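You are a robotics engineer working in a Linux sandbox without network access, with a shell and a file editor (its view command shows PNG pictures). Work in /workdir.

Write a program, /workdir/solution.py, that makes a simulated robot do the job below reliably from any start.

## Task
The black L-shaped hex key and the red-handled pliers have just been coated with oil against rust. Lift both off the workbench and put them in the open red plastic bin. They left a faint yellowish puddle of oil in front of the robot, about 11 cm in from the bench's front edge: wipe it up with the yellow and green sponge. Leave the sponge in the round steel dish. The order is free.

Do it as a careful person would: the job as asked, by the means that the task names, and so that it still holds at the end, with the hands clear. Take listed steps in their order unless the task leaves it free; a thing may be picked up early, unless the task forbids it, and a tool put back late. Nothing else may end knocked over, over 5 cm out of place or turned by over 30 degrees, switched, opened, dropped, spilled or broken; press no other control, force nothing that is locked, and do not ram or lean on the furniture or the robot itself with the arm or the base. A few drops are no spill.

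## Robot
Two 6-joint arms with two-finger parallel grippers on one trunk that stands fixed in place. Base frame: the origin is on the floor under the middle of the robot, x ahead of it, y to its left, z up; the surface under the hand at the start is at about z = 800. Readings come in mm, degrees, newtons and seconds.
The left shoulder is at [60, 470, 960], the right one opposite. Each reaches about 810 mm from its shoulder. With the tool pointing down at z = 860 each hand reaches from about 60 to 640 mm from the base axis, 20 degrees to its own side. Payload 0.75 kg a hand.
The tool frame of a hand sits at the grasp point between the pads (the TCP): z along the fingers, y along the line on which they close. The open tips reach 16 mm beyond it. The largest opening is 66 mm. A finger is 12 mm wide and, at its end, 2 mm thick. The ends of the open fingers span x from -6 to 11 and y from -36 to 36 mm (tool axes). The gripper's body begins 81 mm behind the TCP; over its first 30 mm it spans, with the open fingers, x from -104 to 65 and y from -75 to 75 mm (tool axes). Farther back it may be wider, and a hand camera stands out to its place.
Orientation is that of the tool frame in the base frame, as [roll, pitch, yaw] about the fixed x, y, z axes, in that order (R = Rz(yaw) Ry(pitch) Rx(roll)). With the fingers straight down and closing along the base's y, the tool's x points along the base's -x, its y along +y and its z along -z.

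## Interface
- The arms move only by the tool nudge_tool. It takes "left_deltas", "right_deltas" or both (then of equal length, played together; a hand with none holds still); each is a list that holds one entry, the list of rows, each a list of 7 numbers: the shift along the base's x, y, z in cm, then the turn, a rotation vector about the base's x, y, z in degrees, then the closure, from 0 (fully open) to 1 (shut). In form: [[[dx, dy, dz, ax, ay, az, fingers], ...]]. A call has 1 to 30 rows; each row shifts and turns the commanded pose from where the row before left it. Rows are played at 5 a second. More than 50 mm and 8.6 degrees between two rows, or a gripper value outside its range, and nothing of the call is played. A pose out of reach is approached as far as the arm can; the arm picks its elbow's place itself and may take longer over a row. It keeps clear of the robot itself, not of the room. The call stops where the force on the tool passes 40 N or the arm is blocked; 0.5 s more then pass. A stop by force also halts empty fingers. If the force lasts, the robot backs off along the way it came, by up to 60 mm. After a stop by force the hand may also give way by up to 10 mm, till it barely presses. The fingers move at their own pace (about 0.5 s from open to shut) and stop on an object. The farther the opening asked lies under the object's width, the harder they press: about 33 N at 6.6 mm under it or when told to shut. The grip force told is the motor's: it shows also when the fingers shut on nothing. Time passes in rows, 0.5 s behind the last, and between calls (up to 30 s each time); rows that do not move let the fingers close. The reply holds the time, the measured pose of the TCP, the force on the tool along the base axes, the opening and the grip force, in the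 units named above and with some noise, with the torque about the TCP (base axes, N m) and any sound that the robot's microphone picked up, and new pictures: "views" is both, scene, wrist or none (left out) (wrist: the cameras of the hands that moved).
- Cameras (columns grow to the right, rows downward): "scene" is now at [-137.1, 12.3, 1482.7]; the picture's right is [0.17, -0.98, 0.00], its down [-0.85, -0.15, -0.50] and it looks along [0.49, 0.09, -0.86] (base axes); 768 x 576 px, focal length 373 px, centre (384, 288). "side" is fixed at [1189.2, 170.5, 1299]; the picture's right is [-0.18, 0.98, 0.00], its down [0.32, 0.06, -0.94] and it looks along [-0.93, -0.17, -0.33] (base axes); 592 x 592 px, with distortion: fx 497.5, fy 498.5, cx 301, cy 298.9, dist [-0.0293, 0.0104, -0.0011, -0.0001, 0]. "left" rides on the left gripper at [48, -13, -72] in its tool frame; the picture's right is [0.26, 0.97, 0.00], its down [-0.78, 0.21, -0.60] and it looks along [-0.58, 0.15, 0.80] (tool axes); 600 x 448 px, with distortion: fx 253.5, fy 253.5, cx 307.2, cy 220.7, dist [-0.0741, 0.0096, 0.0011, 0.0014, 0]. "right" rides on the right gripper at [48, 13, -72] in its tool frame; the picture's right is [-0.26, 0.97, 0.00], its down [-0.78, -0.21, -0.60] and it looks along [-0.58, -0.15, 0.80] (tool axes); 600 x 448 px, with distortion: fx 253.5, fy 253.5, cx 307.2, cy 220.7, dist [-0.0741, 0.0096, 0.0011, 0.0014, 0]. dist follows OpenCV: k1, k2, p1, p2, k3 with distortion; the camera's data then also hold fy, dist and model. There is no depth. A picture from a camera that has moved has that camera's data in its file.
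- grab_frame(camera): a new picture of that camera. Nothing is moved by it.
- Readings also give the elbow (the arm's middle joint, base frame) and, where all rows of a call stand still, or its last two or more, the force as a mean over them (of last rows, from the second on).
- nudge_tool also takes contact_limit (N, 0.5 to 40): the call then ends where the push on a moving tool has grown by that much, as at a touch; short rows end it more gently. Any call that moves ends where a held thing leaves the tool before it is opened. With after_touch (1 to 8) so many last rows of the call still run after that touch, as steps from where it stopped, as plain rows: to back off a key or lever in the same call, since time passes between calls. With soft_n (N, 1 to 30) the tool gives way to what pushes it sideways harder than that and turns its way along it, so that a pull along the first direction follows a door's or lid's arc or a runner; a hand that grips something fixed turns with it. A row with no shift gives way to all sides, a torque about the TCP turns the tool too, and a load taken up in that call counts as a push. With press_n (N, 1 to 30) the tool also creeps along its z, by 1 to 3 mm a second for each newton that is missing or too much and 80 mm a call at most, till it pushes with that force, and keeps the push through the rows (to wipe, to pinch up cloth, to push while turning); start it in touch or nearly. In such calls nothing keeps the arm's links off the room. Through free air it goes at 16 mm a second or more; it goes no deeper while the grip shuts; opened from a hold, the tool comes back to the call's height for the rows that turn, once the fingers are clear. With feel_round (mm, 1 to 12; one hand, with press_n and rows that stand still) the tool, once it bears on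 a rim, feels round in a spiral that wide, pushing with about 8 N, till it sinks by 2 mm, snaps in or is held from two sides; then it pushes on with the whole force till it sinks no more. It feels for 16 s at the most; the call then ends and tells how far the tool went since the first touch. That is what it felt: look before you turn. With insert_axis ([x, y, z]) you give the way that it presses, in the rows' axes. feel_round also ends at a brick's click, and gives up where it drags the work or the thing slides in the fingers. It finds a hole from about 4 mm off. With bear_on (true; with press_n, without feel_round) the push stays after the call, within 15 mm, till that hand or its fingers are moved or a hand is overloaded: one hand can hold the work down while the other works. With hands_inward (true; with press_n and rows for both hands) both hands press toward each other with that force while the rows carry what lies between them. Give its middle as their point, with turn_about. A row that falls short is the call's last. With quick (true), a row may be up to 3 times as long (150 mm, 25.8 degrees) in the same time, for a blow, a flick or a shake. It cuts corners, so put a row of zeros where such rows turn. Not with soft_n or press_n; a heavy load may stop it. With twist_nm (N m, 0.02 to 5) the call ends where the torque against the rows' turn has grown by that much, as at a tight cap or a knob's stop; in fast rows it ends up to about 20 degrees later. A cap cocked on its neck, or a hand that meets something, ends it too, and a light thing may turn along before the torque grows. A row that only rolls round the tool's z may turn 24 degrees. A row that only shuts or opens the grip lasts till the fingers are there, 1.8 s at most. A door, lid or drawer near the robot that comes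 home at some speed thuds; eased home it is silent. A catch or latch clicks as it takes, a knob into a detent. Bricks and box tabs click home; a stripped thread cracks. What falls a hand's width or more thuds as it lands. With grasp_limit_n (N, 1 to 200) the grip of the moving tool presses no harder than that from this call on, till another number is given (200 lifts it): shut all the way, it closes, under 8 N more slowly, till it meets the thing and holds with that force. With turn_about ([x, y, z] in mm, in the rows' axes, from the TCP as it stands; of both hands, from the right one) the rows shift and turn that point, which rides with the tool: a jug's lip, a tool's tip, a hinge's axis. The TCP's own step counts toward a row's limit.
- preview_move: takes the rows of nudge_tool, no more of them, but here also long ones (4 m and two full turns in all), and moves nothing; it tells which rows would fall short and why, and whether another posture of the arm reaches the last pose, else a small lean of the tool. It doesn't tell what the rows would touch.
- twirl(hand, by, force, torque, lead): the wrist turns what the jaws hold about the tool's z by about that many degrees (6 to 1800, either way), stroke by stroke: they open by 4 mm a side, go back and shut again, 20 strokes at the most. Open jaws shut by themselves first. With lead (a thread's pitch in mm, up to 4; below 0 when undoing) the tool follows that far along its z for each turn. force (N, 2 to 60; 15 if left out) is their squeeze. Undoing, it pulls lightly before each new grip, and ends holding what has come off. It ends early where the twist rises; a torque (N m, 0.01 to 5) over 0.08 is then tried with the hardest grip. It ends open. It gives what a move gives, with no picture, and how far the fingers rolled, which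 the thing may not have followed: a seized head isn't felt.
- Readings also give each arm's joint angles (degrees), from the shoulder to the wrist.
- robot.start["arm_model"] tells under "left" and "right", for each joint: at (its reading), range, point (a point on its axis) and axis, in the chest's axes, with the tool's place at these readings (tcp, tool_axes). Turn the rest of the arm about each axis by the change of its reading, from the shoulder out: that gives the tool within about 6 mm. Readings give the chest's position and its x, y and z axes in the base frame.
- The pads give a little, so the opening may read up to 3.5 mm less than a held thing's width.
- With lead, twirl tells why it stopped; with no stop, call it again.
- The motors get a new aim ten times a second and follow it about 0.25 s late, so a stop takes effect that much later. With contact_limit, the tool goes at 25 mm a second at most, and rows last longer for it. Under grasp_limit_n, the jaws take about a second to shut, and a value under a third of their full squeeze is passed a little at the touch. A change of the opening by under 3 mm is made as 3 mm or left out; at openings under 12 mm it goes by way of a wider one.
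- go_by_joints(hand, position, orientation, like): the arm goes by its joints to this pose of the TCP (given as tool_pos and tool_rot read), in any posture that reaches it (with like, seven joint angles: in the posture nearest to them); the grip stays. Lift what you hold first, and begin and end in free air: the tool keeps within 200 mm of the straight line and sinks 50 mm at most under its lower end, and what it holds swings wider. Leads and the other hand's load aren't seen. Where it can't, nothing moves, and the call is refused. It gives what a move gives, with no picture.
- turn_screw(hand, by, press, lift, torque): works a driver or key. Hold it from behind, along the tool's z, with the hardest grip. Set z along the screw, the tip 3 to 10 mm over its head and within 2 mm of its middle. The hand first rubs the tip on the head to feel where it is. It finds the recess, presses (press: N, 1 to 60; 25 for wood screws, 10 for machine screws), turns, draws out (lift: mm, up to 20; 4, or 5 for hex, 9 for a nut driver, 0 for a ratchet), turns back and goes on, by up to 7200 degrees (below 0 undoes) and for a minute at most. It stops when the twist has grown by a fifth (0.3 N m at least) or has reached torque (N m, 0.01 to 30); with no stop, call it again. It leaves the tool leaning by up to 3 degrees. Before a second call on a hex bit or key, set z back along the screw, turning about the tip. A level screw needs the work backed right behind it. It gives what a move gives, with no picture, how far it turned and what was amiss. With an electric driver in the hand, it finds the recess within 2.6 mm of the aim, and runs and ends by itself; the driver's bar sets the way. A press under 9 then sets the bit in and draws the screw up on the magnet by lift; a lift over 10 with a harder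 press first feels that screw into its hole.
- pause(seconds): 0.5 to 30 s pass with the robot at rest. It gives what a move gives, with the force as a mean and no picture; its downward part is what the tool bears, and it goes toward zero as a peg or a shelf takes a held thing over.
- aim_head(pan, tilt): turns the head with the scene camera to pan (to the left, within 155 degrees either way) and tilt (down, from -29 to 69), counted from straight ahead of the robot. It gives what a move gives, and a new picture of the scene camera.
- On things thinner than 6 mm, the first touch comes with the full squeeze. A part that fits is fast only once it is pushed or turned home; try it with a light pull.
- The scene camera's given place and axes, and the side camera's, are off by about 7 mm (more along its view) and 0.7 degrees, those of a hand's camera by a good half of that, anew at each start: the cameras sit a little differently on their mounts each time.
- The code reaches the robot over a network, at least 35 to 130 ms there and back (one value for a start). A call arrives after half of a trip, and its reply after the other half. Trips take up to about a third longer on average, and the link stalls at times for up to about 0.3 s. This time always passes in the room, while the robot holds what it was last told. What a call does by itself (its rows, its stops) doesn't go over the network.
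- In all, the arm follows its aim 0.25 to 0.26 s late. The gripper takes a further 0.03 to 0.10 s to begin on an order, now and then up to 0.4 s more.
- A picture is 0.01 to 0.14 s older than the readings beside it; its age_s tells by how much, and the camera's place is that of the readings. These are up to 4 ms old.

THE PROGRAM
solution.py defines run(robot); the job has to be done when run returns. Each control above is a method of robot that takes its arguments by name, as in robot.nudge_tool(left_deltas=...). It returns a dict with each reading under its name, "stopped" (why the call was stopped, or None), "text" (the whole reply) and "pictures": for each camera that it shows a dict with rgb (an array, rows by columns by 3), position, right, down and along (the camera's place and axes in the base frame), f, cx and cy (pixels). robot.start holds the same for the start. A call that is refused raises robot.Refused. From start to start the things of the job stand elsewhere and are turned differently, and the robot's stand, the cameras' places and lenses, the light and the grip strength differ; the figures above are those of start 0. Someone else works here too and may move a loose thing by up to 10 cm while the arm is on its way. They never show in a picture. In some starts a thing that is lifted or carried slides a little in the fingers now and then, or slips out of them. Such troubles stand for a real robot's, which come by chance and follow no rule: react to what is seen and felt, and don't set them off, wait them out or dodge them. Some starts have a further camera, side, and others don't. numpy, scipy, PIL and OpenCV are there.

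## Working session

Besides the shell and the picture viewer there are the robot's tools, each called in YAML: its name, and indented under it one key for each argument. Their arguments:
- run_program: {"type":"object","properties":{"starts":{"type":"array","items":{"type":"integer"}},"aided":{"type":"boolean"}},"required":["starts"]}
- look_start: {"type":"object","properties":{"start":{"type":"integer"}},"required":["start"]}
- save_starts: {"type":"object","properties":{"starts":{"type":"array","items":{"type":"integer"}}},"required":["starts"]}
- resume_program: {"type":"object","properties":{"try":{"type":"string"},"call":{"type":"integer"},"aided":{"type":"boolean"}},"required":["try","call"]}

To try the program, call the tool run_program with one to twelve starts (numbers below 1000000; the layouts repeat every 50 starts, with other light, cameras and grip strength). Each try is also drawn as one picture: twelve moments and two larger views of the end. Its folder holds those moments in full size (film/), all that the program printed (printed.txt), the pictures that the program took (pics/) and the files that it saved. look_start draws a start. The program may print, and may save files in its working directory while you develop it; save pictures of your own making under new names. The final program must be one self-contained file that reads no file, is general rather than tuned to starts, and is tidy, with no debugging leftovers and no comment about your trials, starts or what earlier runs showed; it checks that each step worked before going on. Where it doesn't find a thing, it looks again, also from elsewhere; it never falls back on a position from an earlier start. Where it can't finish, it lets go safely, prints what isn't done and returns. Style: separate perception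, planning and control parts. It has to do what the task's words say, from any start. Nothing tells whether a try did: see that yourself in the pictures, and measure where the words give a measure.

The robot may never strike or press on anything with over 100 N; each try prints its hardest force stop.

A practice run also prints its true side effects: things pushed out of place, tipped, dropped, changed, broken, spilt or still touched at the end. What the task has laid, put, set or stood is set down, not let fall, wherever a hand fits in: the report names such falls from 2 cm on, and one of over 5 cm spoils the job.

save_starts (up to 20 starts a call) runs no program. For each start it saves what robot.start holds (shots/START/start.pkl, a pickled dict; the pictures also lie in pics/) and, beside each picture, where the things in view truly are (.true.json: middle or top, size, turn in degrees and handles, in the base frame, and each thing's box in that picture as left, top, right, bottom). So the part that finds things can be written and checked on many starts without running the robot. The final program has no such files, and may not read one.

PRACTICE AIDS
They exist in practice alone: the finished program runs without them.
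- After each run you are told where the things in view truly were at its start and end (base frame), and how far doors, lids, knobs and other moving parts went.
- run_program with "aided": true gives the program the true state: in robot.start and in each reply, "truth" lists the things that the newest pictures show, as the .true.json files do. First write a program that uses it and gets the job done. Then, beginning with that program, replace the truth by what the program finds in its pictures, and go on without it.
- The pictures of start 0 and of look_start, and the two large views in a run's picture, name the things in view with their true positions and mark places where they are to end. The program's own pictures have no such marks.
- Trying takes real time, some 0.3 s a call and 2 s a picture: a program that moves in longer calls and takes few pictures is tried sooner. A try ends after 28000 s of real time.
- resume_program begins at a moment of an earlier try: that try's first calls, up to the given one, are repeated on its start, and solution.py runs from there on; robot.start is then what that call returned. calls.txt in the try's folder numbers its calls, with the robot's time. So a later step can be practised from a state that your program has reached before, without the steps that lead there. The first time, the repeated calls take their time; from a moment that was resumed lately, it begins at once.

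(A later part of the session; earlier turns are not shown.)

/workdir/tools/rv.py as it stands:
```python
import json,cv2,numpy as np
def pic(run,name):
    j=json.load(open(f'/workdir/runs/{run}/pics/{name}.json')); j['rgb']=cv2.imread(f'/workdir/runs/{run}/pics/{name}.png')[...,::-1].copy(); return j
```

```bash
cd /workdir; cat src/d_control.py src/e_job.py
```

```text
# ======================================================================================
# Control
# ======================================================================================

class Setback(Exception):
    """A step didn't work; the job looks again and goes on from what it finds."""


class Impasse(Setback):
    """A setback that another try is unlikely to get over."""


class Link:
    """The robot and its newest readings."""

    def __init__(self, robot):
        self.robot, self.reply = robot, robot.start

    def call(self, control, **arguments):
        try:
            self.reply = getattr(self.robot, control)(**arguments)
        except self.robot.Refused as refusal:
            raise Setback(f"the robot refused a call: {refusal}") from refusal
        return self.reply

    def head_picture(self):
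        return self.robot.grab_frame(camera="scene")["pictures"]["scene"]


class Hand:
    """A hand, moved in the working frame: its readings are corrected by what its camera sees."""

    SLACK = 16.0     # of a lift is lost to the joints' friction
    FRICTION = 6.0   # N that a hand reads as upward push while it sinks through free air

    def __init__(self, link, arm):
        self.link, self.arm = link, arm
        self.shift, self.twist = np.zeros(3), np.eye(3)
        self.camera_offsets = []
        self.opening = MAX_OPENING
        self.grip = None

    def reading(self, name):
        return np.array(self.link.reply[f"{self.arm.name}_{name}"], float)

    def _as_read(self):
        tool = Rotation.from_euler("xyz", self.reading("tool_rot"), degrees=True).as_matrix()
        return self.reading("tool_pos"), tool

    @property
    def pose(self):
        tcp, tool = self._as_read()
        return self.arm.unwound(as_pose(tcp + tool @ TIP + self.shift, self.twist @ tool))

    @property
    def points(self):
        return self.grip.points(self.arm, True) if self.grip else hand_points(self.arm.sign, self.opening)

    def _near_parts(self):
        parts = [part - TIP for part in finger_parts(self.reading("width"))]
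        return parts + [self.grip.load] if self.grip else parts

    def solids(self):
        """The arm, the hand and its load as convex point sets."""
        pose = self.pose
        tool, joint = orientation(pose), corners(*[(-35, 35)] * 3)
        parts = self._near_parts() + [part - TIP for part in body_parts(self.arm.sign)]
        ends = (self.arm.shoulder, self.arm.shoulder + self.arm.wrist(pose[:3], tool))
        links = [np.vstack([joint + self.reading("elbow"), joint + end]) for end in ends]
        return [part @ tool.T + pose[:3] for part in parts] + links

    def _holds(self):
        return self.reading("width") > 3.5 and self.reading("gripper_force") > 1.5

    def _play(self, rows, **options):
        closure = float(1 - self.opening / MAX_OPENING)
        for first in range(0, len(rows), 30):
            deltas = [[[*map(float, row), closure] for row in rows[first:first + 30]]]
            if self.link.call("nudge_tool", **{f"{self.arm.name}_deltas": deltas}, **options)["stopped"]:
                break
        if self.grip and not self._holds():
            name, self.grip = self.grip.kind.name, None
            raise Setback(f"the {name} slipped out of the fingers")
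        return not self.link.reply["stopped"]

    def follow(self, poses, pace=25.0, **options):
        """Moves through the poses at pace mm a row; False if the robot stopped on the way."""
        chain = [self.pose]
        for pose in map(self.arm.unwound, poses):
            way = pose - chain[-1]
            count = max(np.linalg.norm(way[:3]) / pace, np.linalg.norm(way[3:]) / (min(pace, 25) * 0.3 * DEG))
            chain += list(np.linspace(chain[-1], pose, int(count) + 2)[1:])
        tools = [self.twist.T @ orientation(pose) for pose in chain]
        tcps = [pose[:3] - tool @ TIP for pose, tool in zip(chain, tools)]
        turns = [Rotation.from_matrix(b @ a.T).as_rotvec(degrees=True) for a, b in zip(tools, tools[1:])]
        return self._play(np.hstack([np.diff(tcps, axis=0) / 10, turns]), **options)

    def move(self, poses, pace=25.0, **options):
        if not self.follow(poses, pace, **options):
            raise Setback(f"the {self.arm.name} arm was stopped: {self.link.reply['stopped']}")

    def lift(self, level):
        """Straight up; near the bench in short steps, since the hand swerves as its joints come loose."""
        spot = self.pose
        for _ in range(12):
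            if self.pose[2] < min(level - 5, BENCH + 60):
                self.follow([at_level(spot, self.pose[2] + 12)], 8)
        for _ in range(3):
            if self.pose[2] < level - 5:
                self.move([self.arm.within_reach(at_level(spot, level + self.SLACK))], 20)

    def sink(self, goal, level, tolerance=np.inf):
        """Down over the goal in short steps, each taking out the error that is left.

        Ends at the level, within tolerance of the goal's line, or where something bears the hand."""
        free = self.FRICTION
        for _ in range(30):
            before = self.pose[2]
            if before < level + 1.5 and np.linalg.norm(self.pose[:2] - goal[:2]) < tolerance or before < level - 4:
                return
            step = np.clip(before - level + 1, 0.5, 15)
            self.move([self.arm.within_reach(at_level(goal, before - step))], 8)
            push = self.reading("ft_force")[2]
            if before - self.pose[2] > 0.7 * step:
                free = max(free, push)
            elif push > free + 6:
                return

    def descend(self, goal, level, allowance, tolerance=np.inf):
        """Sinks to the level, or to a touch that comes no more than allowance above it."""
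        self.sink(goal, level, tolerance)
        if self.pose[2] > level + allowance:
            raise Setback(f"the {self.arm.name} hand met something on its way down")

    def rub(self, poses):
        return self.follow([at_level(pose, self.pose[2]) for pose in poses], 15, press_n=3, insert_axis=[0, 0, -1])

    def take_hold(self, grip):
        self.opening = grip.hold.squeeze
        for _ in range(2):
            self._play(np.zeros((4, 6)))
        if not (self._holds() and grip.hold.widths[0] < self.reading("width") < grip.hold.widths[1]):
            self.open(grip.opening)
            raise Setback(f"the fingers missed the {grip.kind.name}")
        self.grip = grip

    def open(self, opening):
        self.opening, self.grip = opening, None
        self._play(np.zeros((4, 6)))

    def look(self, reference):
        """The hand camera's view in the working frame; it also renews the correction of the readings."""
        self._play(np.zeros((1, 6)), views="wrist")
        view = View(self.link.reply["pictures"][self.arm.name], reference.wood_tone)
        tcp, tool = self._as_read()
        if len(self.camera_offsets) < 5 and not self.grip and self.reading("width") > MAX_OPENING - 1:
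            offset, contrast = camera_offset(view, tcp, tool, self.arm.sign)
            if contrast > 0.55:
                self.camera_offsets.append(offset)
        if self.camera_offsets:
            view.position = view.position + tool @ np.median(self.camera_offsets, axis=0)
        tip, axes = tcp + tool @ TIP, view.axes
        lever = view.position - tip
        view.hide([part @ tool.T + tip for part in self._near_parts()], 6)
        view.position, view.axes = tip + self.shift + self.twist @ lever, self.twist @ axes
        register(view, reference, 10, 4 * DEG)
        self.twist = view.axes @ axes.T
        self.shift = view.position - self.twist @ lever - tip
        return view
# ======================================================================================
# The job
# ======================================================================================

class Worker:
    """Keeps track of the bench, and takes, carries and sets down things with the two hands."""

    def __init__(self, robot):
        self.link = Link(robot)
        self.hands = {arm: Hand(self.link, arm) for arm in (LEFT, RIGHT)}
        self.things = {}        # what is known to stand on the bench
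        self.in_bin = set()
        self.ruled_out = []     # what the head camera took for a thing and a close look didn't
        self.reference = None
        self.ground = np.zeros((2, *GROUND.shape), np.float32)

    # ---- looking ---------------------------------------------------------------------

    def holder(self, kind):
        return next((hand for hand in self.hands.values() if hand.grip and hand.grip.kind is kind), None)

    def terrain(self, without=None):
        return Terrain(*self.ground, [thing for kind, thing in self.things.items() if kind is not without])

    def head_view(self):
        view = View(self.link.head_picture())
        for hand in self.hands.values():
            view.hide(hand.solids(), 8)
        return view

    def resting(self, view, thing):
        """The sponge lies higher in the dish than on the bench, which shifts it in a picture."""
        if thing.kind is not SPONGE or DISH not in self.things:
            return thing
        floor = DISH_FLOOR * (self.things[DISH].distance(thing.xy) < -25)
        return thing if floor == thing.floor else refine(view, replace(thing, floor=floor))

    def survey(self):
        """Looks over the bench with the head camera; True if anything has moved."""
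        view, before = self.head_view(), dict(self.things)
        for kind in (BIN, SPONGE, DISH, PLIERS, KEY):
            if kind in self.in_bin or self.holder(kind):
                continue
            known = self.things.pop(kind, None)
            thing = follow_up(view, kind, known)
            if thing and (thing is known or not any(
                    other.kind is kind and thing.shift_from(other) < 25 for other in self.ruled_out)):
                self.things[kind] = self.resting(view, thing)
                view.hide(self.things[kind].solids() if kind in (BIN, SPONGE) else [], 1)
        return self.things != before

    def map_bench(self):
        """Takes the head picture that all later ones are compared with."""
        self.park_all()
        for pan, tilt in ((0, 50), (20, 55), (-20, 55), (0, 45)):
            self.link.call("aim_head", pan=pan, tilt=tilt)
            self.things.clear()
            self.survey()
            if BIN in self.things:
                break
        reference = self.head_view()
        for thing in self.things.values():
            reference.hide(thing.solids(), 3)
        self.ground, self.reference = map_ground(reference), reference

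    def look(self, hand, into_bin=False):
        view = hand.look(self.reference)
        if BIN in self.things and not into_bin:
            view.hide(self.things[BIN].solids(), 4)
        return view

    def look_closely(self, hand, kind, tolerance):
        """Takes the thing's place from the hand's camera."""
        view = self.look(hand)
        known = self.things.pop(kind)
        thing = track(view, known, known.xy, 120)
        if not thing:
            self.ruled_out.append(known)
            raise Setback(f"the {kind.name} isn't where it seemed to be")
        self.things[kind] = thing = self.resting(view, thing)
        if thing.shift_from(known) > tolerance:
            raise Setback(f"the {kind.name} lies elsewhere")
        return thing

    def look_into_bin(self, hand, kind):
        if shows_in_bin(self.look(hand, into_bin=True), kind, self.things[BIN]):
            self.in_bin.add(kind)

    def search(self, kind):
        """Looks for a thing with the head, then with the hands' cameras from place to place."""
        self.park_all()
        self.survey()
        for spot in search_spots(self.things.get(BIN)):
            if kind in self.things or kind in self.in_bin or kind is BIN:
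                break
            arm, pose = plan_viewpoint(spot)
            hand = self.hands[arm]
            if not hand.grip:
                hand.opening = MAX_OPENING
            self.travel(hand, pose, pose[2])
            if kind in (KEY, PLIERS) and BIN in self.things and self.things[BIN].distance(spot) < 0:
                self.look_into_bin(hand, kind)
                continue
            view = self.look(hand)
            thing = find_flat(view, kind, spot, 180)
            if convincing(thing):
                self.things[kind] = self.resting(view, thing)
        if kind not in self.things and kind not in self.in_bin:
            self.ruled_out.clear()
            raise Impasse(f"the {kind.name} can't be found")

    def locate(self, kind):
        if kind not in self.things:
            self.search(kind)
        return self.things.get(kind)

    def inspect_oil(self):
        self.park_all()
        self.survey()
        return oil_film([self.head_view() for _ in range(2)], self.things.values())

    # ---- moving ----------------------------------------------------------------------

    def park(self, hand):
        """Out of the other arm's way and out of the head camera's."""
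        spot = hand.arm.parking
        if np.linalg.norm(hand.pose[:3] - spot[:3]) > 50:
            route = plan_route(hand.arm, hand.pose, spot, hand.points, self.terrain(), BENCH + 170)
            hand.lift(route[0][2])
            hand.move([at_level(pose, z) for pose, z in zip(route, np.linspace(route[0][2], spot[2], len(route)))][1:], 40)

    def park_all(self):
        for hand in self.hands.values():
            self.park(hand)

    def travel(self, hand, goal, least):
        """Goes to over the goal, no lower than the level least."""
        self.park(self.hands[hand.arm.other])
        route = plan_route(hand.arm, hand.pose, goal, hand.points, self.terrain(), least)
        hand.lift(route[0][2])
        hand.move(route[1:], 25 if hand.grip else 35)

    def hover(self, hand, goal, height):
        """Goes to over the goal and makes sure that nothing has moved meanwhile."""
        self.travel(hand, goal, goal[2] + height)
        if self.survey():
            raise Setback("something on the bench has moved")

    def take(self, plan):
        hand, grip, kind = self.hands[plan.arm], plan.grip, plan.grip.kind
        hand.opening = MAX_OPENING
        self.hover(hand, plan.pose, 100)
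        thing = self.look_closely(hand, kind, 14)
        top = BENCH + thing.floor + kind.height
        hand.opening = grip.opening
        for height in (45, 16):
            hand.descend(grip.pose(thing), top + height, 8)
            thing = self.look_closely(hand, kind, 10)
        goal = grip.pose(thing)
        hand.descend(goal, top + 5, 6, 1.5)
        hand.descend(goal, goal[2] - (0 if grip.hold.height else 3), 8)
        hand.take_hold(grip)
        del self.things[kind]
        hand.lift(goal[2] + 20)

    def lower_load(self, hand, goal):
        """Brings the load to just over the goal."""
        self.hover(hand, goal, 45)
        self.look(hand)
        hand.descend(goal, goal[2] + 28, 8, 3)
        if self.survey():
            raise Setback("something on the bench has moved")

    def set_down(self, plan):
        """Lowers the load as far as it goes and lets go; returns where it should lie."""
        hand = self.hands[plan.arm]
        self.lower_load(hand, plan.pose)
        hand.descend(plan.pose, plan.pose[2] - 12, 26)
        thing = plan.grip.thing_at(hand.pose)
        hand.open(plan.grip.hold.release)
        return thing

    def wipe(self, plan):
        hand, first = self.hands[plan.arm], plan.pose[0, 0]
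        self.lower_load(hand, first)
        hand.descend(first, first[2] - 2, 14)
        stops = 0
        for start, end in [*plan.pose, *plan.pose[::-1], *plan.pose]:
            while not hand.rub([start, end, start]):
                stops += 1
                if stops > 3:
                    raise Setback(f"the wiping was stopped: {self.link.reply['stopped']}")

    def withdraw(self):
        """Sets down whatever is still held and takes both hands clear."""
        for hand in self.hands.values():
            for _ in range(3):
                with suppress(Setback):
                    if hand.grip:
                        plan = need(plan_rest(hand.arm, hand.grip, self.terrain(), hand.pose[:2]), "no place is free")
                        self.things[plan.grip.kind] = self.set_down(plan)
                    self.park(hand)


def need(plan, complaint):
    if not plan:
        raise Impasse(complaint)
    return plan


class Job:
    def __init__(self, robot):
        self.worker = Worker(robot)
        self.drippers = []      # the tools where they first lay
        self.oil = None         # points that are still to be wiped
        self.wiped = False

    def persist(self, done, step, *arguments):
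        """Repeats a step, each time from what is known by then, till it is done or hopeless."""
        patience = 16
        while not done() and patience > 0:
            patience -= 1
            try:
                step(*arguments)
            except Setback as setback:
                print(f"Looking again: {setback}.")
                patience -= 6 * isinstance(setback, Impasse)
        return done()

    # ---- the tools -------------------------------------------------------------------

    def stow(self, kind):
        worker = self.worker
        box, hand = worker.locate(BIN), worker.holder(kind)
        if hand:
            plan = plan_delivery(hand.arm, hand.grip, box, worker.terrain(), hand.pose[:2])
            if plan and box.distance(plan.pose) < 0:
                worker.set_down(plan)
                hand.lift(BENCH + 160)
                worker.look_into_bin(hand, kind)
            else:
                plan = plan or plan_rest(hand.arm, hand.grip, worker.terrain(), hand.pose[:2])
                worker.things[kind] = worker.set_down(need(plan, f"there is no place for the {kind.name}"))
        elif worker.locate(kind):
            plan = plan_stowing(worker.things[kind], box, worker.terrain(kind))
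            worker.take(need(plan, f"the {kind.name} can't be reached"))

    # ---- the oil and the sponge ------------------------------------------------------

    def sponge_in_dish(self):
        things = self.worker.things
        return SPONGE in things and DISH in things and np.linalg.norm(things[SPONGE].xy - things[DISH].xy) < 25

    def use_sponge(self):
        worker = self.worker
        dish, hand = worker.locate(DISH), worker.holder(SPONGE)
        if not hand:
            plan = plan_sponging(worker.locate(SPONGE), self.oil, dish, worker.terrain(SPONGE))
            worker.take(need(plan, "the sponge can't be taken and used"))
        elif self.oil is not None:
            worker.wipe(need(plan_wipe(hand.arm, hand.grip, self.oil, worker.terrain()), "the oil can't be reached"))
            self.oil = None
        else:
            plan = need(plan_dish(hand.arm, hand.grip, dish, worker.terrain()), "the dish can't be reached")
            worker.things[SPONGE] = replace(worker.set_down(plan), floor=DISH_FLOOR)
            hand.lift(BENCH + 110)
            worker.look_closely(hand, SPONGE, np.inf)

    def clean(self):
        """Wipes the puddle and puts the sponge in the dish, and again while any oil shows."""
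        puddle, strength = find_puddle(self.worker.inspect_oil()[0], self.drippers)
        self.oil = OIL.points[widened(puddle, 8)] if strength > FAINTEST_OIL else None
        for _ in range(4):
            if not self.persist(lambda: self.oil is None and self.sponge_in_dish(), self.use_sponge):
                return
            film, _ = self.worker.inspect_oil()
            rest = oil_left(film, puddle, strength)
            self.wiped = strength > FAINTEST_OIL and not rest.any()
            self.oil = OIL.points[widened(rest, 15)] if rest.any() else None
            if self.oil is None and self.sponge_in_dish():
                return

    def carry_out(self):
        worker = self.worker
        if self.persist(lambda: worker.reference is not None, worker.map_bench):
            self.drippers = [worker.things[kind] for kind in (PLIERS, KEY) if kind in worker.things]
            for kind in (KEY, PLIERS, KEY):
                if not self.persist(lambda: kind in worker.in_bin, self.stow, kind):
                    worker.withdraw()
            self.clean()
        worker.withdraw()

    def undone(self):
        left = [f"the {kind.name} in the bin" for kind in (KEY, PLIERS) if kind not in self.worker.in_bin]
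        return left + ["the oil wiped up"] * (not self.wiped) + ["the sponge in the dish"] * (not self.sponge_in_dish())


def run(robot):
    job = Job(robot)
    job.carry_out()
    undone = job.undone()
    print("Not done: " + ", ".join(undone) + "." if undone else "Done.")
```

```bash
cd /workdir; cat src/z_dev.py tools/lg.sh tools/dev.py tools/sub.py; ls runs tools
```

```text
# ---------------------------------------------------------------- development only
import time as _time, traceback as _tb, builtins as _b
np.set_printoptions(precision=1, suppress=True, linewidth=220)
_out = open("log.txt", "w")
def _log(*a): _b.print(*a, file=_out, flush=True)
def print(*a): _b.print(f"[#{_n[0]}]", *a); _log("!!", *a)
def _fp(p): return f"{np.asarray(p)[:3]} {np.asarray(p)[3:] / DEG}"
def _ft(t): return "None" if t is None else f"{t.kind.name}({t.x:.1f},{t.y:.1f},{t.yaw / DEG:.1f},{t.side}{" s%.0f" % (t.spread / DEG) if t.spread else ""} m{t.match:.2f} v{t.visible:.2f})"
def _fg(g): return f"{g.kind.name} at {g.hold.point} turn {g.turn / DEG:.0f} lean {g.lean / DEG:.0f} roll {g.roll / DEG:.0f} open {g.opening}"
def _wrap(owner, name, after):
    inner = getattr(owner, name) if not isinstance(owner, dict) else owner[name]
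    def outer(*a, **k):
        t = _time.process_time()
        r = inner(*a, **k)
        after(r, _time.process_time() - t, *a, **k)
        return r
    owner.__setitem__(name, outer) if isinstance(owner, dict) else setattr(owner, name, outer)
def _before(owner, name, before):
    inner = getattr(owner, name)
    def outer(*a, **k):
        before(*a, **k)
        return inner(*a, **k)
    setattr(owner, name, outer)
_n = [0]
def _call(r, dt, link, control, **k):
    _n[0] += 1
    h = "left" if "left_deltas" in k else "right"
    extra = {a: b for a, b in k.items() if "deltas" not in a}
    if control == "nudge_tool":
        rows = np.array(k[h + "_deltas"][0])
        _log(f"    #{_n[0]} t{r['t']:.0f} {h} {len(rows)} rows {rows[:, :3].sum(0) * 10} {extra or ''} -> w {r[h + '_width']} g {r[h + '_gripper_force']} F {r[h + '_ft_force']}", ("STOP " + r["stopped"][:110]) if r["stopped"] else "",
              "".join(" | " + l for l in r["text"].splitlines() if "sound" in l.lower() or "hear" in l.lower()))
    if "truth" in r and r.get("pictures"):
        _log("      truth", "; ".join(f"{t['name'][-6:]} {np.array(t['centre'])} y{t.get('yaw')} t{t.get('tilt')}" for t in r["truth"] if t["name"] in ("hex key", "pliers", "sponge", "parts bin", "steel parts dish")))
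_wrap(Link, "call", _call)
_wrap(Link, "head_picture", lambda r, dt, link: _n.__setitem__(0, _n[0] + 1))
_wrap(Hand, "follow", lambda r, dt, h, poses, *a, **k: _log(f"      goal {_fp(h.arm.unwound(poses[-1]))} err {_fp(h.pose - h.arm.unwound(poses[-1]))}"))
_ok = [None]
_wrap(globals(), "register", lambda r, *a: _ok.__setitem__(0, r))
_wrap(Hand, "look", lambda r, dt, h, ref: _log(f"  look {h.arm.name} ok={_ok[0]} shift {h.shift} twist {Rotation.from_matrix(h.twist).as_rotvec(degrees=True)} pose {_fp(h.pose)} offs {h.camera_offsets[-1:]}"))
_wrap(Worker, "survey", lambda r, dt, j: _log(f"  survey #{_n[0]} moved={r}", " ".join(_ft(t) for t in j.things.values()) if r else ""))
_wrap(globals(), "track", lambda r, dt, v, t, *a: _log(f"  track {_ft(t)} -> {_ft(r)}"))
_wrap(globals(), "shows_in_bin", lambda r, dt, v, k, b: _log(f"  in bin {k.name} {r} {_ft(find_flat(v, PLIERS_HEAD if k is PLIERS else k, b.xy, 90, BIN_FLOOR + 2))}"))
_wrap(globals(), "find_puddle", lambda r, dt, *a: _log(f"  puddle {OIL.points[r[0]].mean(0)} area {r[0].sum() * 4} strength {r[1]:.3f}"))
_wrap(globals(), "oil_left", lambda r, dt, film, p, s: _log(f"  oil left {r.sum() * 4} mm2; film max {film[p].max():.3f} mean {film[p].mean():.3f} of {s:.3f}"))
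_k = [0]
def _film(r, dt, *a):
    _k[0] += 1
    im = cv2.cvtColor(np.clip(r[0] / 0.08 * 255, 0, 255).astype(np.uint8), cv2.COLOR_GRAY2BGR); im[~r[1]] = (90, 0, 0)
    cv2.imwrite(f"oil{_k[0]}.png", im[::-1, ::-1])
_wrap(globals(), "oil_film", _film)
_wrap(globals(), "map_ground", lambda r, *a: cv2.imwrite("ground.png", np.clip(np.dstack([r[0] * 80, r[1], r[1]]), 0, 255).astype(np.uint8)[::-1, ::-1]))
_before(Worker, "take", lambda w, plan: _log(f"TAKE {plan.arm.name} {_fg(plan.grip)} cost {plan.cost:.1f} {_fp(plan.pose)}"))
_before(Worker, "set_down", lambda w, plan, *a: _log(f"PUT {plan.arm.name} {plan.grip.kind.name} cost {plan.cost:.1f} {_fp(plan.pose)}"))
_before(Worker, "wipe", lambda w, plan: _log(f"WIPE {plan.arm.name} cost {plan.cost:.1f} {_fp(plan.pose[0, 0])} {plan.pose[..., :2].round().tolist()}"))
_before(Worker, "search", lambda w, kind: _log(f"SEARCH {kind.name}"))
_run = run
def run(robot):
    try:
        _run(robot)
    except Exception:
        print(_tb.format_exc())
#!/bin/bash
# lg.sh run [from] [to]: short log
grep -v "^      goal\|truth" runs/$1/log.txt | grep -v "^    #.*\] *$" | sed 's/ offs .*//; s/the commanded pose is now.*//; s/(the readings.*//' | cut -c1-${W:-200} | sed -n "${2:-1},${3:-80}p"
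"""helpers for offline work on saved runs"""
import sys, json, glob, cv2, numpy as np
sys.path.insert(0,'/workdir/tools')
from mont import mont
_src="\n\n".join(open(f'/workdir/src/{p}.py').read() for p in ['a_models','b_perception','c_planning','d_control','e_job'])
exec(compile(_src,'sol','exec'),globals())
from rv import pic
np.set_printoptions(precision=2,suppress=True,linewidth=200)
def ft(t): return "None" if t is None else f"{t.kind.name}({t.x:.1f},{t.y:.1f},{t.yaw/DEG:.1f},{t.side}{' s%.0f'%(t.spread/DEG) if getattr(t,'spread',0) else ''} m{t.match:.2f} v{t.visible:.2f})"
def hand_view(run,name,ref):
    p=pic(run,name); v=View(p,ref.wood_tone)
    dark=(cv2.morphologyEx((v.rgb.max(2)<70).astype(np.uint8),cv2.MORPH_OPEN,disc(14)))
    v.clear[cv2.dilate(dark,disc(6))>0]=0
    ok=register(v,ref,12,4*DEG)
    return v,ok
def top(v,xy,half,height,step=0.5):
    g=Grid(xy,half,step); return g,v.from_above(v.rgb,g,height)[...,::-1].copy()
def draw(im,g,pts,col=(0,255,255)):
    for i,j in g.index(pts): cv2.circle(im,(int(round(j)),int(round(i))),1,col,-1)
def sub(p, pairs):
    s=open(p).read()
    for a,b in pairs:
        if isinstance(a,tuple):
            i=s.index(a[0]); j=s.index(a[1],i) if a[1] else len(s); s=s[:i]+b+s[j:]
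        else:
            assert a in s, (p,a); s=s.replace(a,b)
    open(p,'w').write(s)
runs:
003_start0
004_start0
005_start0
006_start1
006_start10
006_start11
006_start2
006_start3
006_start4
007_start2
008_start2

tools:
dev.py
geo.py
kin.py
lg.sh
mont.py
reg.py
rv.py
sub.py
t1.py
t2.py
t3.py
t_false.py
t_find.py
t_hand.py
t_oil.py
t_oil2.py
t_oil3.py
t_plan.py
t_reg.py
t_reg2.py
t_shape.py
t_tip.py
t_tip2.py
```

run_program:
  starts: [1,2,3,4]

```text
start 1: the program ran to its end; ended at 301 s after 197 calls; force stops 1, the hardest at 40 N; side effects: pliers was let fall 2 cm into its place; picture: runs/009_start1/film.png
truly, at the start (base frame, mm): hex key middle [411.0, 142.0, 805.0], turned 86.0 degrees; parts bin middle [357.0, 303.0, 862.0], turned 6.0 degrees; pliers middle [401.0, -38.0, 808.0], turned 0.0 degrees; sponge middle [317.0, -152.0, 816.0]; steel parts dish middle [490.0, -200.0, 821.0], turned -90.0 degrees; new pump inlet nut middle [611.0, -57.0, 937.0], turned to -0.0 degrees (shut 0.0, open 360.0); socket middle [615.0, 108.0, 813.0], turned -75.0 degrees
truly, at the end (base frame, mm): hex key middle [338.0, 351.0, 809.0], turned 123.0 degrees; parts bin middle [358.0, 301.0, 862.0], turned 6.0 degrees; pliers middle [362.0, 296.0, 816.0], turned 94.0 degrees; sponge middle [501.0, -204.0, 830.0]; steel parts dish middle [497.0, -203.0, 821.0], turned -88.0 degrees; right washer wheel middle [636.0, 486.0, 953.0], turned to 0.0 degrees (shut 0.0, open 360.0)
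truly, parts that move: new pump inlet nut turns from 0 (shut) to 360 (open) degrees: -0 at the start, -0 to -0 on the way, -0 at the end; right washer wheel turns from 0 (shut) to 360 (open) degrees: 0 at the start, 0 to 0 on the way, 0 at the end; new pump soap barb slides from 0 (shut) to 0 (open) mm: 0 at the start, 0 to 0 on the way, 0 at the end
[#197] Done.

start 2: the program ran to its end; ended at 423 s after 282 calls; force stops 1, the hardest at 40 N; side effects: none; picture: runs/009_start2/film.png
truly, at the start (base frame, mm): hex key middle [522.0, 24.0, 805.0], turned -90.0 degrees; parts bin middle [342.0, 278.0, 862.0], turned -19.0 degrees; pliers middle [424.0, -84.0, 808.0], turned 86.0 degrees; sponge middle [362.0, -264.0, 816.0]; steel parts dish middle [551.0, -304.0, 821.0], turned 179.0 degrees; new pump inlet nut middle [611.0, -107.0, 937.0], turned to -0.0 degrees (shut 0.0, open 360.0)
truly, at the end (base frame, mm): hex key middle [327.0, 289.0, 809.0], turned 103.0 degrees; parts bin middle [342.0, 278.0, 862.0], turned -19.0 degrees; pliers middle [347.0, 276.0, 821.0], turned -109.0 degrees; sponge middle [360.0, -149.0, 832.0]; steel parts dish middle [551.0, -304.0, 821.0], turned 179.0 degrees; right washer wheel middle [635.0, 437.0, 953.0], turned to 0.0 degrees (shut 0.0, open 360.0)
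truly, parts that move: new pump inlet nut turns from 0 (shut) to 360 (open) degrees: -0 at the start, -0 to -0 on the way, -0 at the end; right washer wheel turns from 0 (shut) to 360 (open) degrees: 0 at the start, 0 to 0 on the way, 0 at the end; new pump soap barb slides from 0 (shut) to 0 (open) mm: 0 at the start, 0 to 0 on the way, 0 at the end; oil filler neck slides from 0 (shut) to 0 (open) mm: -0 at the start, -0 to -0 on the way, -0 at the end; old pump inlet nut turns from 0 (shut) to 360 (open) degrees: -0 at the start, -0 to -0 on the way, -0 at the end; fuel tank slides from 0 (shut) to 0 (open) mm: -0 at the start, -0 to -0 on the way, -0 at the end; engine switch turns from 0 (shut) to 90 (open) degrees: 0 at the start, 0 to 0 on the way, 0 at the end
[#77] Looking again: the pliers lies elsewhere.
[#220] Looking again: the sponge slipped out of the fingers.
[#231] Looking again: the sponge isn't where it seemed to be.
[#253] Looking again: the sponge can't be found.
[#258] Looking again: the sponge isn't where it seemed to be.
[#281] Looking again: the sponge can't be found.
[#282] Not done: the oil wiped up, the sponge in the dish.

start 3: the program ran to its end; ended at 324 s after 204 calls; force stops 0; side effects: hex key was let fall 4 cm into its place; picture: runs/009_start3/film.png
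truly, at the start (base frame, mm): hex key middle [547.0, -36.0, 805.0], turned 121.0 degrees; parts bin middle [372.0, 80.0, 862.0], turned 1.0 degrees; pliers middle [451.0, -138.0, 808.0], turned 0.0 degrees; sponge middle [400.0, -342.0, 816.0]; steel parts dish middle [540.0, -300.0, 821.0], turned -90.0 degrees; right washer wheel middle [686.0, 386.0, 953.0], turned to 0.0 degrees (shut 0.0, open 360.0); hose coupler middle [743.0, 646.0, 1169.0], turned -135.0 degrees; new pump inlet nut middle [661.0, -157.0, 937.0], turned to -0.0 degrees (shut 0.0, open 360.0); dipstick middle [818.0, 436.0, 1101.0], turned -124.0 degrees; oil filler neck middle [830.0, 439.0, 1090.0], slid to -0.0 (shut 0.0, open 0.0); fuel tank middle [820.0, 528.0, 1192.0], slid to -0.0 (shut 0.0, open 0.0); pump bolt middle [646.0, 688.0, 806.0], turned -138.0 degrees
truly, at the end (base frame, mm): hex key middle [366.0, 61.0, 809.0], turned 5.0 degrees; parts bin middle [371.0, 80.0, 862.0], turned 1.0 degrees; pliers middle [451.0, -138.0, 808.0], turned 0.0 degrees; sponge middle [553.0, -295.0, 830.0]; steel parts dish middle [541.0, -300.0, 821.0], turned -90.0 degrees; right washer wheel middle [686.0, 386.0, 953.0], turned to 0.0 degrees (shut 0.0, open 360.0)
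truly, parts that move: right washer wheel turns from 0 (shut) to 360 (open) degrees: 0 at the start, 0 to 0 on the way, 0 at the end; new pump inlet nut turns from 0 (shut) to 360 (open) degrees: -0 at the start, -0 to -0 on the way, -0 at the end; oil filler neck slides from 0 (shut) to 0 (open) mm: -0 at the start, -0 to -0 on the way, -0 at the end; fuel tank slides from 0 (shut) to 0 (open) mm: -0 at the start, -0 to -0 on the way, -0 at the end; new pump soap barb slides from 0 (shut) to 0 (open) mm: 0 at the start, 0 to 0 on the way, 0 at the end
[#57] Looking again: the pliers can't be reached.
[#57] Looking again: the pliers can't be reached.
[#57] Looking again: the pliers can't be reached.
[#137] Looking again: something on the bench has moved.
[#159] Looking again: the dish can't be found.
[#180] Looking again: the dish can't be found.
[#203] Looking again: the dish can't be found.
[#204] Not done: the pliers in the bin, the oil wiped up, the sponge in the dish.

start 4: the program ran to its end; ended at 358 s after 236 calls; force stops 0; side effects: none; picture: runs/009_start4/film.png
truly, at the start (base frame, mm): hex key middle [478.0, 5.0, 805.0], turned -142.0 degrees; parts bin middle [381.0, 199.0, 862.0], turned 179.0 degrees; pliers middle [401.0, -88.0, 808.0], turned 0.0 degrees; sponge middle [375.0, -256.0, 816.0]; steel parts dish middle [515.0, -311.0, 821.0], turned -91.0 degrees; new pump inlet nut middle [611.0, -107.0, 937.0], turned to -0.0 degrees (shut 0.0, open 360.0); socket middle [615.0, 58.0, 813.0], turned -75.0 degrees; socket middle [619.0, 22.0, 813.0], turned -55.0 degrees; socket middle [619.0, 94.0, 813.0], turned -95.0 degrees; socket middle [615.0, 130.0, 813.0], turned -115.0 degrees
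truly, at the end (base frame, mm): hex key middle [468.0, 197.0, 809.0], turned 124.0 degrees; parts bin middle [476.0, 204.0, 862.0], turned -179.0 degrees; pliers middle [486.0, 215.0, 818.0], turned 92.0 degrees; sponge middle [529.0, -311.0, 832.0]; steel parts dish middle [515.0, -311.0, 821.0], turned -91.0 degrees; right washer wheel middle [635.0, 437.0, 953.0], turned to 0.0 degrees (shut 0.0, open 360.0)
truly, parts that move: new pump inlet nut turns from 0 (shut) to 360 (open) degrees: -0 at the start, -0 to -0 on the way, -0 at the end; right washer wheel turns from 0 (shut) to 360 (open) degrees: 0 at the start, 0 to 0 on the way, 0 at the end; new pump soap barb slides from 0 (shut) to 0 (open) mm: 0 at the start, 0 to 0 on the way, 0 at the end; oil filler neck slides from 0 (shut) to 0 (open) mm: -0 at the start, -0 to -0 on the way, -0 at the end
[#7] Looking again: something on the bench has moved.
[#236] Done.
```

View /workdir/runs/009_start2/film.png

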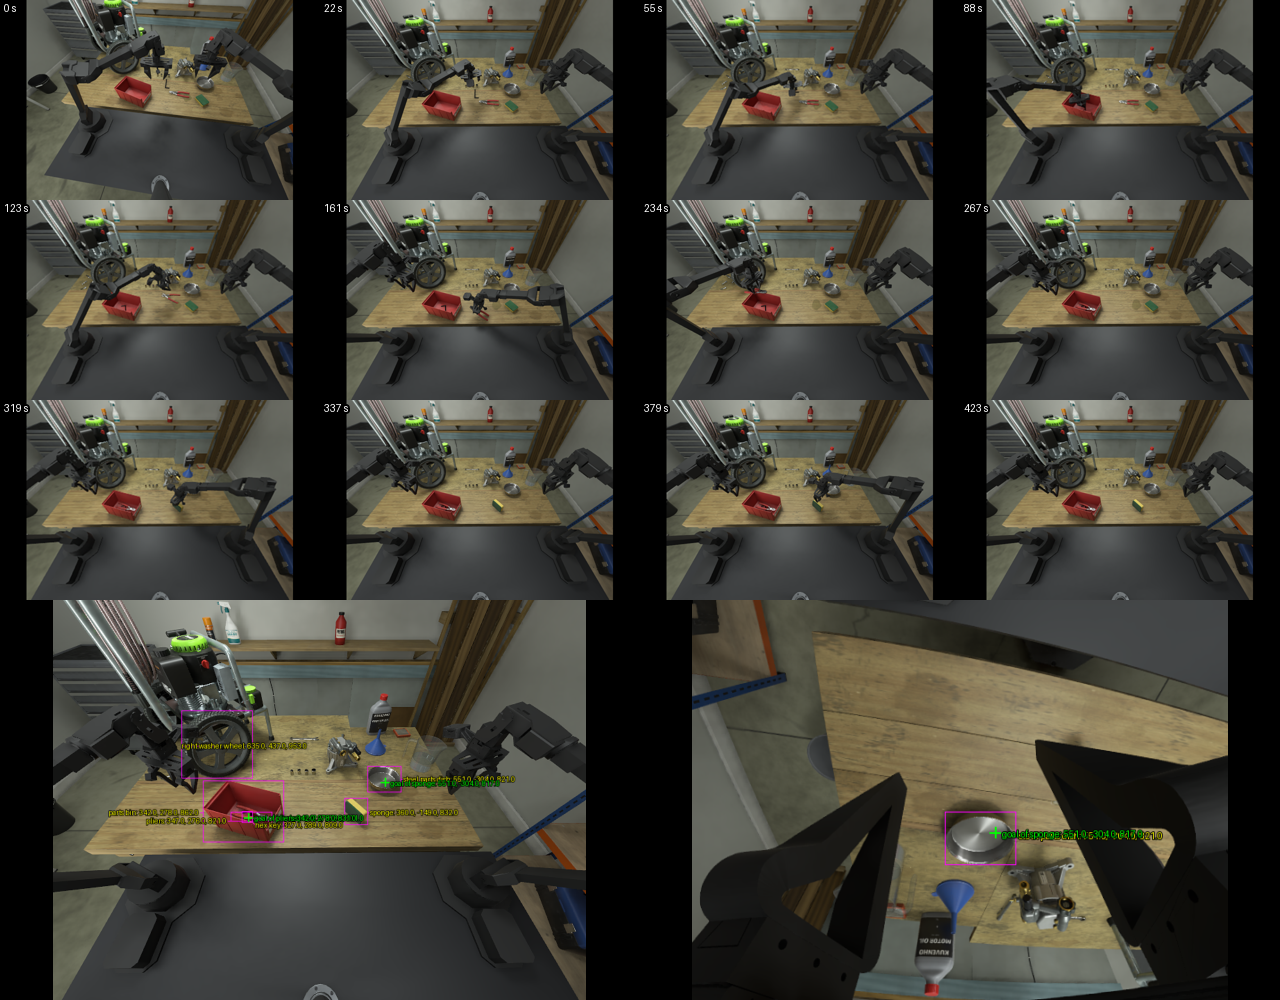

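```bash
cd /workdir; grep -n "TAKE\|PUT\|WIPE\|!!\|STOP\|SEARCH" runs/009_start2/log.txt | cut -c1-220
```

```text
6:TAKE left hex key at (28, 0) turn 180 lean 16 roll 8 open 38 cost 9.8 [509.8  45.9 804. ] [180.9  -7.8 -16.1]
56:    #28 t46 left 4 rows [0. 0. 0.]  -> w 30.6 g 0.0 F [0.8, -1.9, -0.8] STOP stopped in row 1 (left hand): the force on the tool passed its limit at 40 N (the readings are from after the  
66:PUT left hex key cost 5.9 [367.  282.5 828.7] [371.6  -7.8  -1.6]
134:TAKE left pliers at (-14, 0) turn 0 lean 32 roll 0 open 66 cost 15.7 [429.2 -73.3 802.6] [ 86.4 -31.9   2. ]
163:!! Looking again: the pliers lies elsewhere.
164:TAKE right pliers at (10, 0) turn 0 lean -16 roll 0 open 66 cost 23.1 [497.8 -70.2 801.4] [72.4 15.2 -4.8]
218:PUT right pliers cost 16.7 [302.6  29.7 801.4] [75.  15.5 -4.1]
248:TAKE left pliers at (-14, 0) turn 180 lean -16 roll 0 open 66 cost 10.3 [298.1   6.7 801.4] [255.2 -15.5   4.1]
324:PUT left pliers cost 9.5 [355.7 286.2 834. ] [431.6   0.    0. ]
394:TAKE right sponge at (0, 0) turn 0 lean -8 roll 0 open 66 cost 0.2 [ 376.3 -255.8  813. ] [36.7  4.8 -6.4]
433:WIPE right cost 0.0 [ 449.4 -224.   813. ] [45.   5.7 -5.7] [[[449.0, -224.0], [324.0, -99.0]], [[472.0, -201.0], [347.0, -76.0]], [[495.0, -178.0], [370.0, -53.0]]]
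460:    #219 t312 right 25 rows [-3.1 -0.5 -0. ] {'press_n': 3, 'insert_axis': [0, 0, -1]} -> w 22.5 g 2.9 F [-3.9, -1.1, 1.2] STOP stopped in row 25 (right hand): the held thing left the tool; the commanded pose is now 
462:    #220 t315 right 26 rows [ 14.4 -12.    0. ] {'press_n': 3, 'insert_axis': [0, 0, -1]} -> w 20.7 g 0.0 F [-1.3, 7.3, 5.4] STOP stopped in row 14 (right hand): the held thing left the tool; the commanded pose is no
463:!! Looking again: the sponge slipped out of the fingers.
464:SEARCH sponge
481:TAKE right sponge at (0, 0) turn 0 lean -8 roll 0 open 66 cost 0.2 [ 370.5 -134.4  813. ] [51.9  6.3 -4.9]
490:!! Looking again: the sponge isn't where it seemed to be.
491:SEARCH sponge
536:!! Looking again: the sponge can't be found.
537:SEARCH sponge
542:TAKE right sponge at (0, 0) turn 0 lean -8 roll 0 open 66 cost 0.2 [ 372.6 -133.1  813. ] [52.   6.3 -4.9]
551:!! Looking again: the sponge isn't where it seemed to be.
552:SEARCH sponge
599:!! Looking again: the sponge can't be found.
602:!! Not done: the oil wiped up, the sponge in the dish.
```

```bash
cd /workdir; sed -n 394,465p runs/009_start2/log.txt | sed 's/ offs .*//; s/the commanded pose is now.*//' | cut -c1-220
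```

```text
TAKE right sponge at (0, 0) turn 0 lean -8 roll 0 open 66 cost 0.2 [ 376.3 -255.8  813. ] [36.7  4.8 -6.4]
    #188 t273 right 14 rows [ 111.1  122.1 -193.8]  -> w 66.0 g 0.1 F [-8.9, -7.3, -0.3]  
      goal [ 376.3 -255.8  913. ] [36.7  4.8 -6.4] err [-4.7 -6.  -1.3] [-0.3 -0.4  0.6]
  track sponge(376.3,-255.8,36.7,1 m0.82 v1.00) -> sponge(375.6,-255.2,38.0,1 m0.85 v0.75)
  track dish(564.0,-294.7,8.5,1 m0.81 v1.00) -> dish(560.7,-293.1,10.2,1 m0.85 v0.30)
  survey #189 moved=False 
    #190 t275 right 1 rows [0. 0. 0.] {'views': 'wrist'} -> w 66.0 g 0.1 F [-8.0, -7.5, 0.7]  
  look right ok=True shift [12.7  9.2 -1.4] twist [ 4.2  2.1 -1.6] pose [ 370.3 -258.5  906.9] [35.7  3.7 -6.8]
  track sponge(376.3,-255.8,36.7,1 m0.82 v1.00) -> sponge(377.6,-257.3,36.7,1 m0.82 v1.00)
    #191 t277 right 3 rows [  7.4   0.9 -15. ]  -> w 66.0 g 0.1 F [-2.7, -0.6, 4.5]  
      goal [ 377.6 -257.3  891.9] [36.7  4.8 -6.4] err [1.6 2.5 3.1] [ 0.4  0.2 -0.6]
    #192 t278 right 2 rows [ -1.4  -2.5 -15. ]  -> w 66.0 g 0.0 F [2.0, 2.5, 6.5]  
      goal [ 377.6 -257.3  879.9] [36.7  4.8 -6.4] err [1.6 2.1 1.5] [ 0.3  0.5 -0.5]
    #193 t279 right 1 rows [-1.4 -2.  -5.4]  -> w 66.0 g 0.1 F [1.4, 0.6, 5.3]  
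      goal [ 377.6 -257.3  876. ] [36.7  4.8 -6.4] err [ 0.4 -0.6  0. ] [-0.2  0.1  0.3]
    #194 t280 right 1 rows [0. 0. 0.] {'views': 'wrist'} -> w 66.0 g 0.0 F [1.0, 0.6, 5.6]  
  look right ok=True shift [13.8  8.5 -0.6] twist [ 4.1  1.8 -1.9] pose [ 379.1 -258.8  876.6] [36.   4.7 -6.4]
  track sponge(377.6,-257.3,36.7,1 m0.82 v1.00) -> sponge(377.6,-257.4,36.7,1 m0.82 v1.00)
    #195 t281 right 2 rows [ -1.5   1.4 -15. ]  -> w 66.0 g 0.0 F [2.5, 0.7, 6.4]  
      goal [ 377.6 -257.4  861.6] [36.7  4.8 -6.4] err [ 0.1 -0.5  0.6] [-0.3 -0.2 -0.1]
    #196 t282 right 2 rows [ -0.    0.5 -15. ]  -> w 66.0 g 0.0 F [2.1, 3.3, 6.3]  
      goal [ 377.6 -257.4  847.2] [36.7  4.8 -6.4] err [-0.3  1.1  0.3] [ 0.3  0.2 -0. ]
    #197 t283 right 1 rows [0. 0. 0.] {'views': 'wrist'} -> w 66.0 g 0.0 F [0.0, 2.1, 5.4]  
  look right ok=True shift [14.2  8.3 -0.2] twist [ 3.7  1.7 -2.4] pose [ 377.6 -256.5  846.8] [36.4  4.4 -6.4]
  track sponge(377.6,-257.4,36.7,1 m0.82 v1.00) -> sponge(377.4,-257.3,36.7,1 m0.82 v1.00)
    #198 t284 right 2 rows [ -0.2  -0.9 -10.8]  -> w 66.0 g 0.0 F [1.8, 2.8, 6.5]  
      goal [ 377.4 -257.3  836. ] [36.7  4.8 -6.4] err [-0.1  0.2  0.9] [-0.1 -0.2  0. ]
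    #199 t285 right 2 rows [  0.1  -0.3 -15. ]  -> w 66.0 g 0.0 F [1.8, 2.9, 7.0]  
      goal [ 377.4 -257.3  821.9] [36.7  4.8 -6.4] err [0.9 0.4 1.1] [0.4 0.2 0.1]
    #200 t286 right 2 rows [ -0.9  -0.4 -11. ]  -> w 66.0 g 0.2 F [2.2, 2.7, 8.6]  
      goal [ 377.4 -257.3  812. ] [36.7  4.8 -6.4] err [0.4 0.4 1.2] [-0.3  0.3 -0.3]
    #201 t288 right 4 rows [0. 0. 0.]  -> w 24.8 g 12.6 F [0.3, 3.6, 9.2]  
    #202 t290 right 4 rows [0. 0. 0.]  -> w 24.8 g 12.7 F [-0.7, 3.6, 9.6]  
    #203 t291 right 2 rows [ 0.  0. 12.]  -> w 24.6 g 12.4 F [0.8, 2.0, -3.9]  
      goal [ 376.7 -256.4  823.6] [36.7  5.2 -6.5] err [-3.6 -2.5 -9.7] [ 0.1 -0.5  0.9]
    #204 t292 right 2 rows [ 3.4  2.3 12. ]  -> w 24.4 g 12.1 F [-1.4, -0.3, -8.2]  
      goal [ 376.7 -256.4  825.9] [36.7  5.2 -6.5] err [-2.7 -3.2 -5.1] [-0.1 -0.8  0.8]
    #205 t293 right 2 rows [ 2.5  3.  12. ]  -> w 23.7 g 9.8 F [-1.5, -0.8, -8.8]  
      goal [ 376.7 -256.4  832.8] [36.7  5.2 -6.5] err [ 0.2 -0.9 -1.3] [ 0.2 -0.3  0. ]
WIPE right cost 0.0 [ 449.4 -224.   813. ] [45.   5.7 -5.7] [[[449.0, -224.0], [324.0, -99.0]], [[472.0, -201.0], [347.0, -76.0]], [[495.0, -178.0], [370.0, -53.0]]]
    #206 t294 right 2 rows [ 0.  0. 12.]  -> w 23.5 g 7.3 F [-0.5, -0.1, -10.7]  
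      goal [ 376.9 -257.3  843.5] [36.9  4.9 -6.5] err [ 0.4 -0.2 -0.6] [-0.3  0.2  0. ]
    #207 t295 right 2 rows [-0.4  0.3 12. ]  -> w 23.5 g 7.2 F [-0.3, -0.7, -10.0]  
      goal [ 376.9 -257.3  854.9] [36.9  4.9 -6.5] err [1.2 0.2 0.6] [-0.2 -0.2  0. ]
    #208 t296 right 2 rows [-1.2 -0.2 12. ]  -> w 23.5 g 6.9 F [-0.1, -1.3, -9.5]  
      goal [ 376.9 -257.3  867.5] [36.9  4.9 -6.5] err [-0.5  0.3  0.1] [-0.1 -0.2 -0. ]
    #209 t298 right 4 rows [72.8 33.1  1. ]  -> w 23.5 g 6.7 F [-13.4, -8.8, -1.9]  
      goal [ 449.4 -224.   868.6] [45.   5.7 -5.7] err [1.5 2.1 9. ] [ 0.1  1.4 -0.9]
  track dish(564.0,-294.7,8.5,1 m0.81 v1.00) -> dish(564.0,-294.7,8.5,1 m0.81 v1.00)
  survey #210 moved=False 
    #211 t299 right 1 rows [0. 0. 0.] {'views': 'wrist'} -> w 23.5 g 6.4 F [-12.5, -7.8, -1.8]  
  look right ok=False shift [14.2  8.3 -0.2] twist [ 3.7  1.7 -2.4] pose [ 452.3 -221.3  877.8] [45.3  7.2 -6.6]
    #212 t300 right 2 rows [ -2.7  -2.3 -15.1]  -> w 23.5 g 6.4 F [3.6, 1.8, 6.6]  
      goal [ 449.4 -224.   862.8] [45.   5.7 -5.7] err [2.6 0.5 5.2] [-0.2  0.4 -0.3]
    #213 t301 right 2 rows [ -2.6  -0.4 -15. ]  -> w 23.5 g 6.9 F [3.3, 1.2, 6.8]  
      goal [ 449.4 -224.   853.1] [45.   5.7 -5.7] err [-0.5 -0.3 -0.6] [ 0.2 -0.3  0.1]
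    #214 t302 right 2 rows [  0.4   0.2 -12.5]  -> w 23.5 g 6.5 F [3.3, 2.0, 5.9]  
      goal [ 449.4 -224.   840. ] [45.   5.7 -5.7] err [0.9 0.6 0.8] [ 0.3 -0.1 -0. ]
  track dish(564.0,-294.7,8.5,1 m0.81 v1.00) -> dish(564.0,-294.7,8.5,1 m0.81 v1.00)
  survey #215 moved=False 
    #216 t304 right 2 rows [ -0.9  -0.7 -15. ]  -> w 23.5 g 7.2 F [3.2, 1.6, 6.5]  
      goal [ 449.4 -224.   825.8] [45.   5.7 -5.7] err [-0.2  0.4  0.6] [-0.1  0.1 -0.3]
    #217 t305 right 2 rows [  0.2  -0.4 -15. ]  -> w 23.5 g 6.6 F [-2.0, -2.2, 11.9]  
      goal [ 449.4 -224.   811.4] [45.   5.7 -5.7] err [ 1.8 -0.6  4.9] [-0.2  0.2 -0.4]
    #218 t306 right 1 rows [-1.7  0.6 -6.3]  -> w 23.5 g 7.4 F [5.2, 0.4, 15.8]  
      goal [ 449.4 -224.   810. ] [45.   5.7 -5.7] err [3.3 0.7 3.4] [-0.3  0.5 -0.9]
    #219 t312 right 25 rows [-3.1 -0.5 -0. ] {'press_n': 3, 'insert_axis': [0, 0, -1]} -> w 22.5 g 2.9 F [-3.9, -1.1, 1.2] STOP stopped in row 25 (right hand): the held thing left the tool; 
      goal [ 449.4 -224.   813.4] [45.   5.7 -5.7] err [-14.8  12.    2.4] [0.8 0.3 1.5]
    #220 t315 right 26 rows [ 14.4 -12.    0. ] {'press_n': 3, 'insert_axis': [0, 0, -1]} -> w 20.7 g 0.0 F [-1.3, 7.3, 5.4] STOP stopped in row 14 (right hand): the held thing left the tool; 
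!! Looking again: the sponge slipped out of the fingers.
SEARCH sponge
    #221 t316 right 2 rows [ 0.  0. 12.]  -> w 21.2 g 0.0 F [-5.0, -0.1, -0.9]  
```

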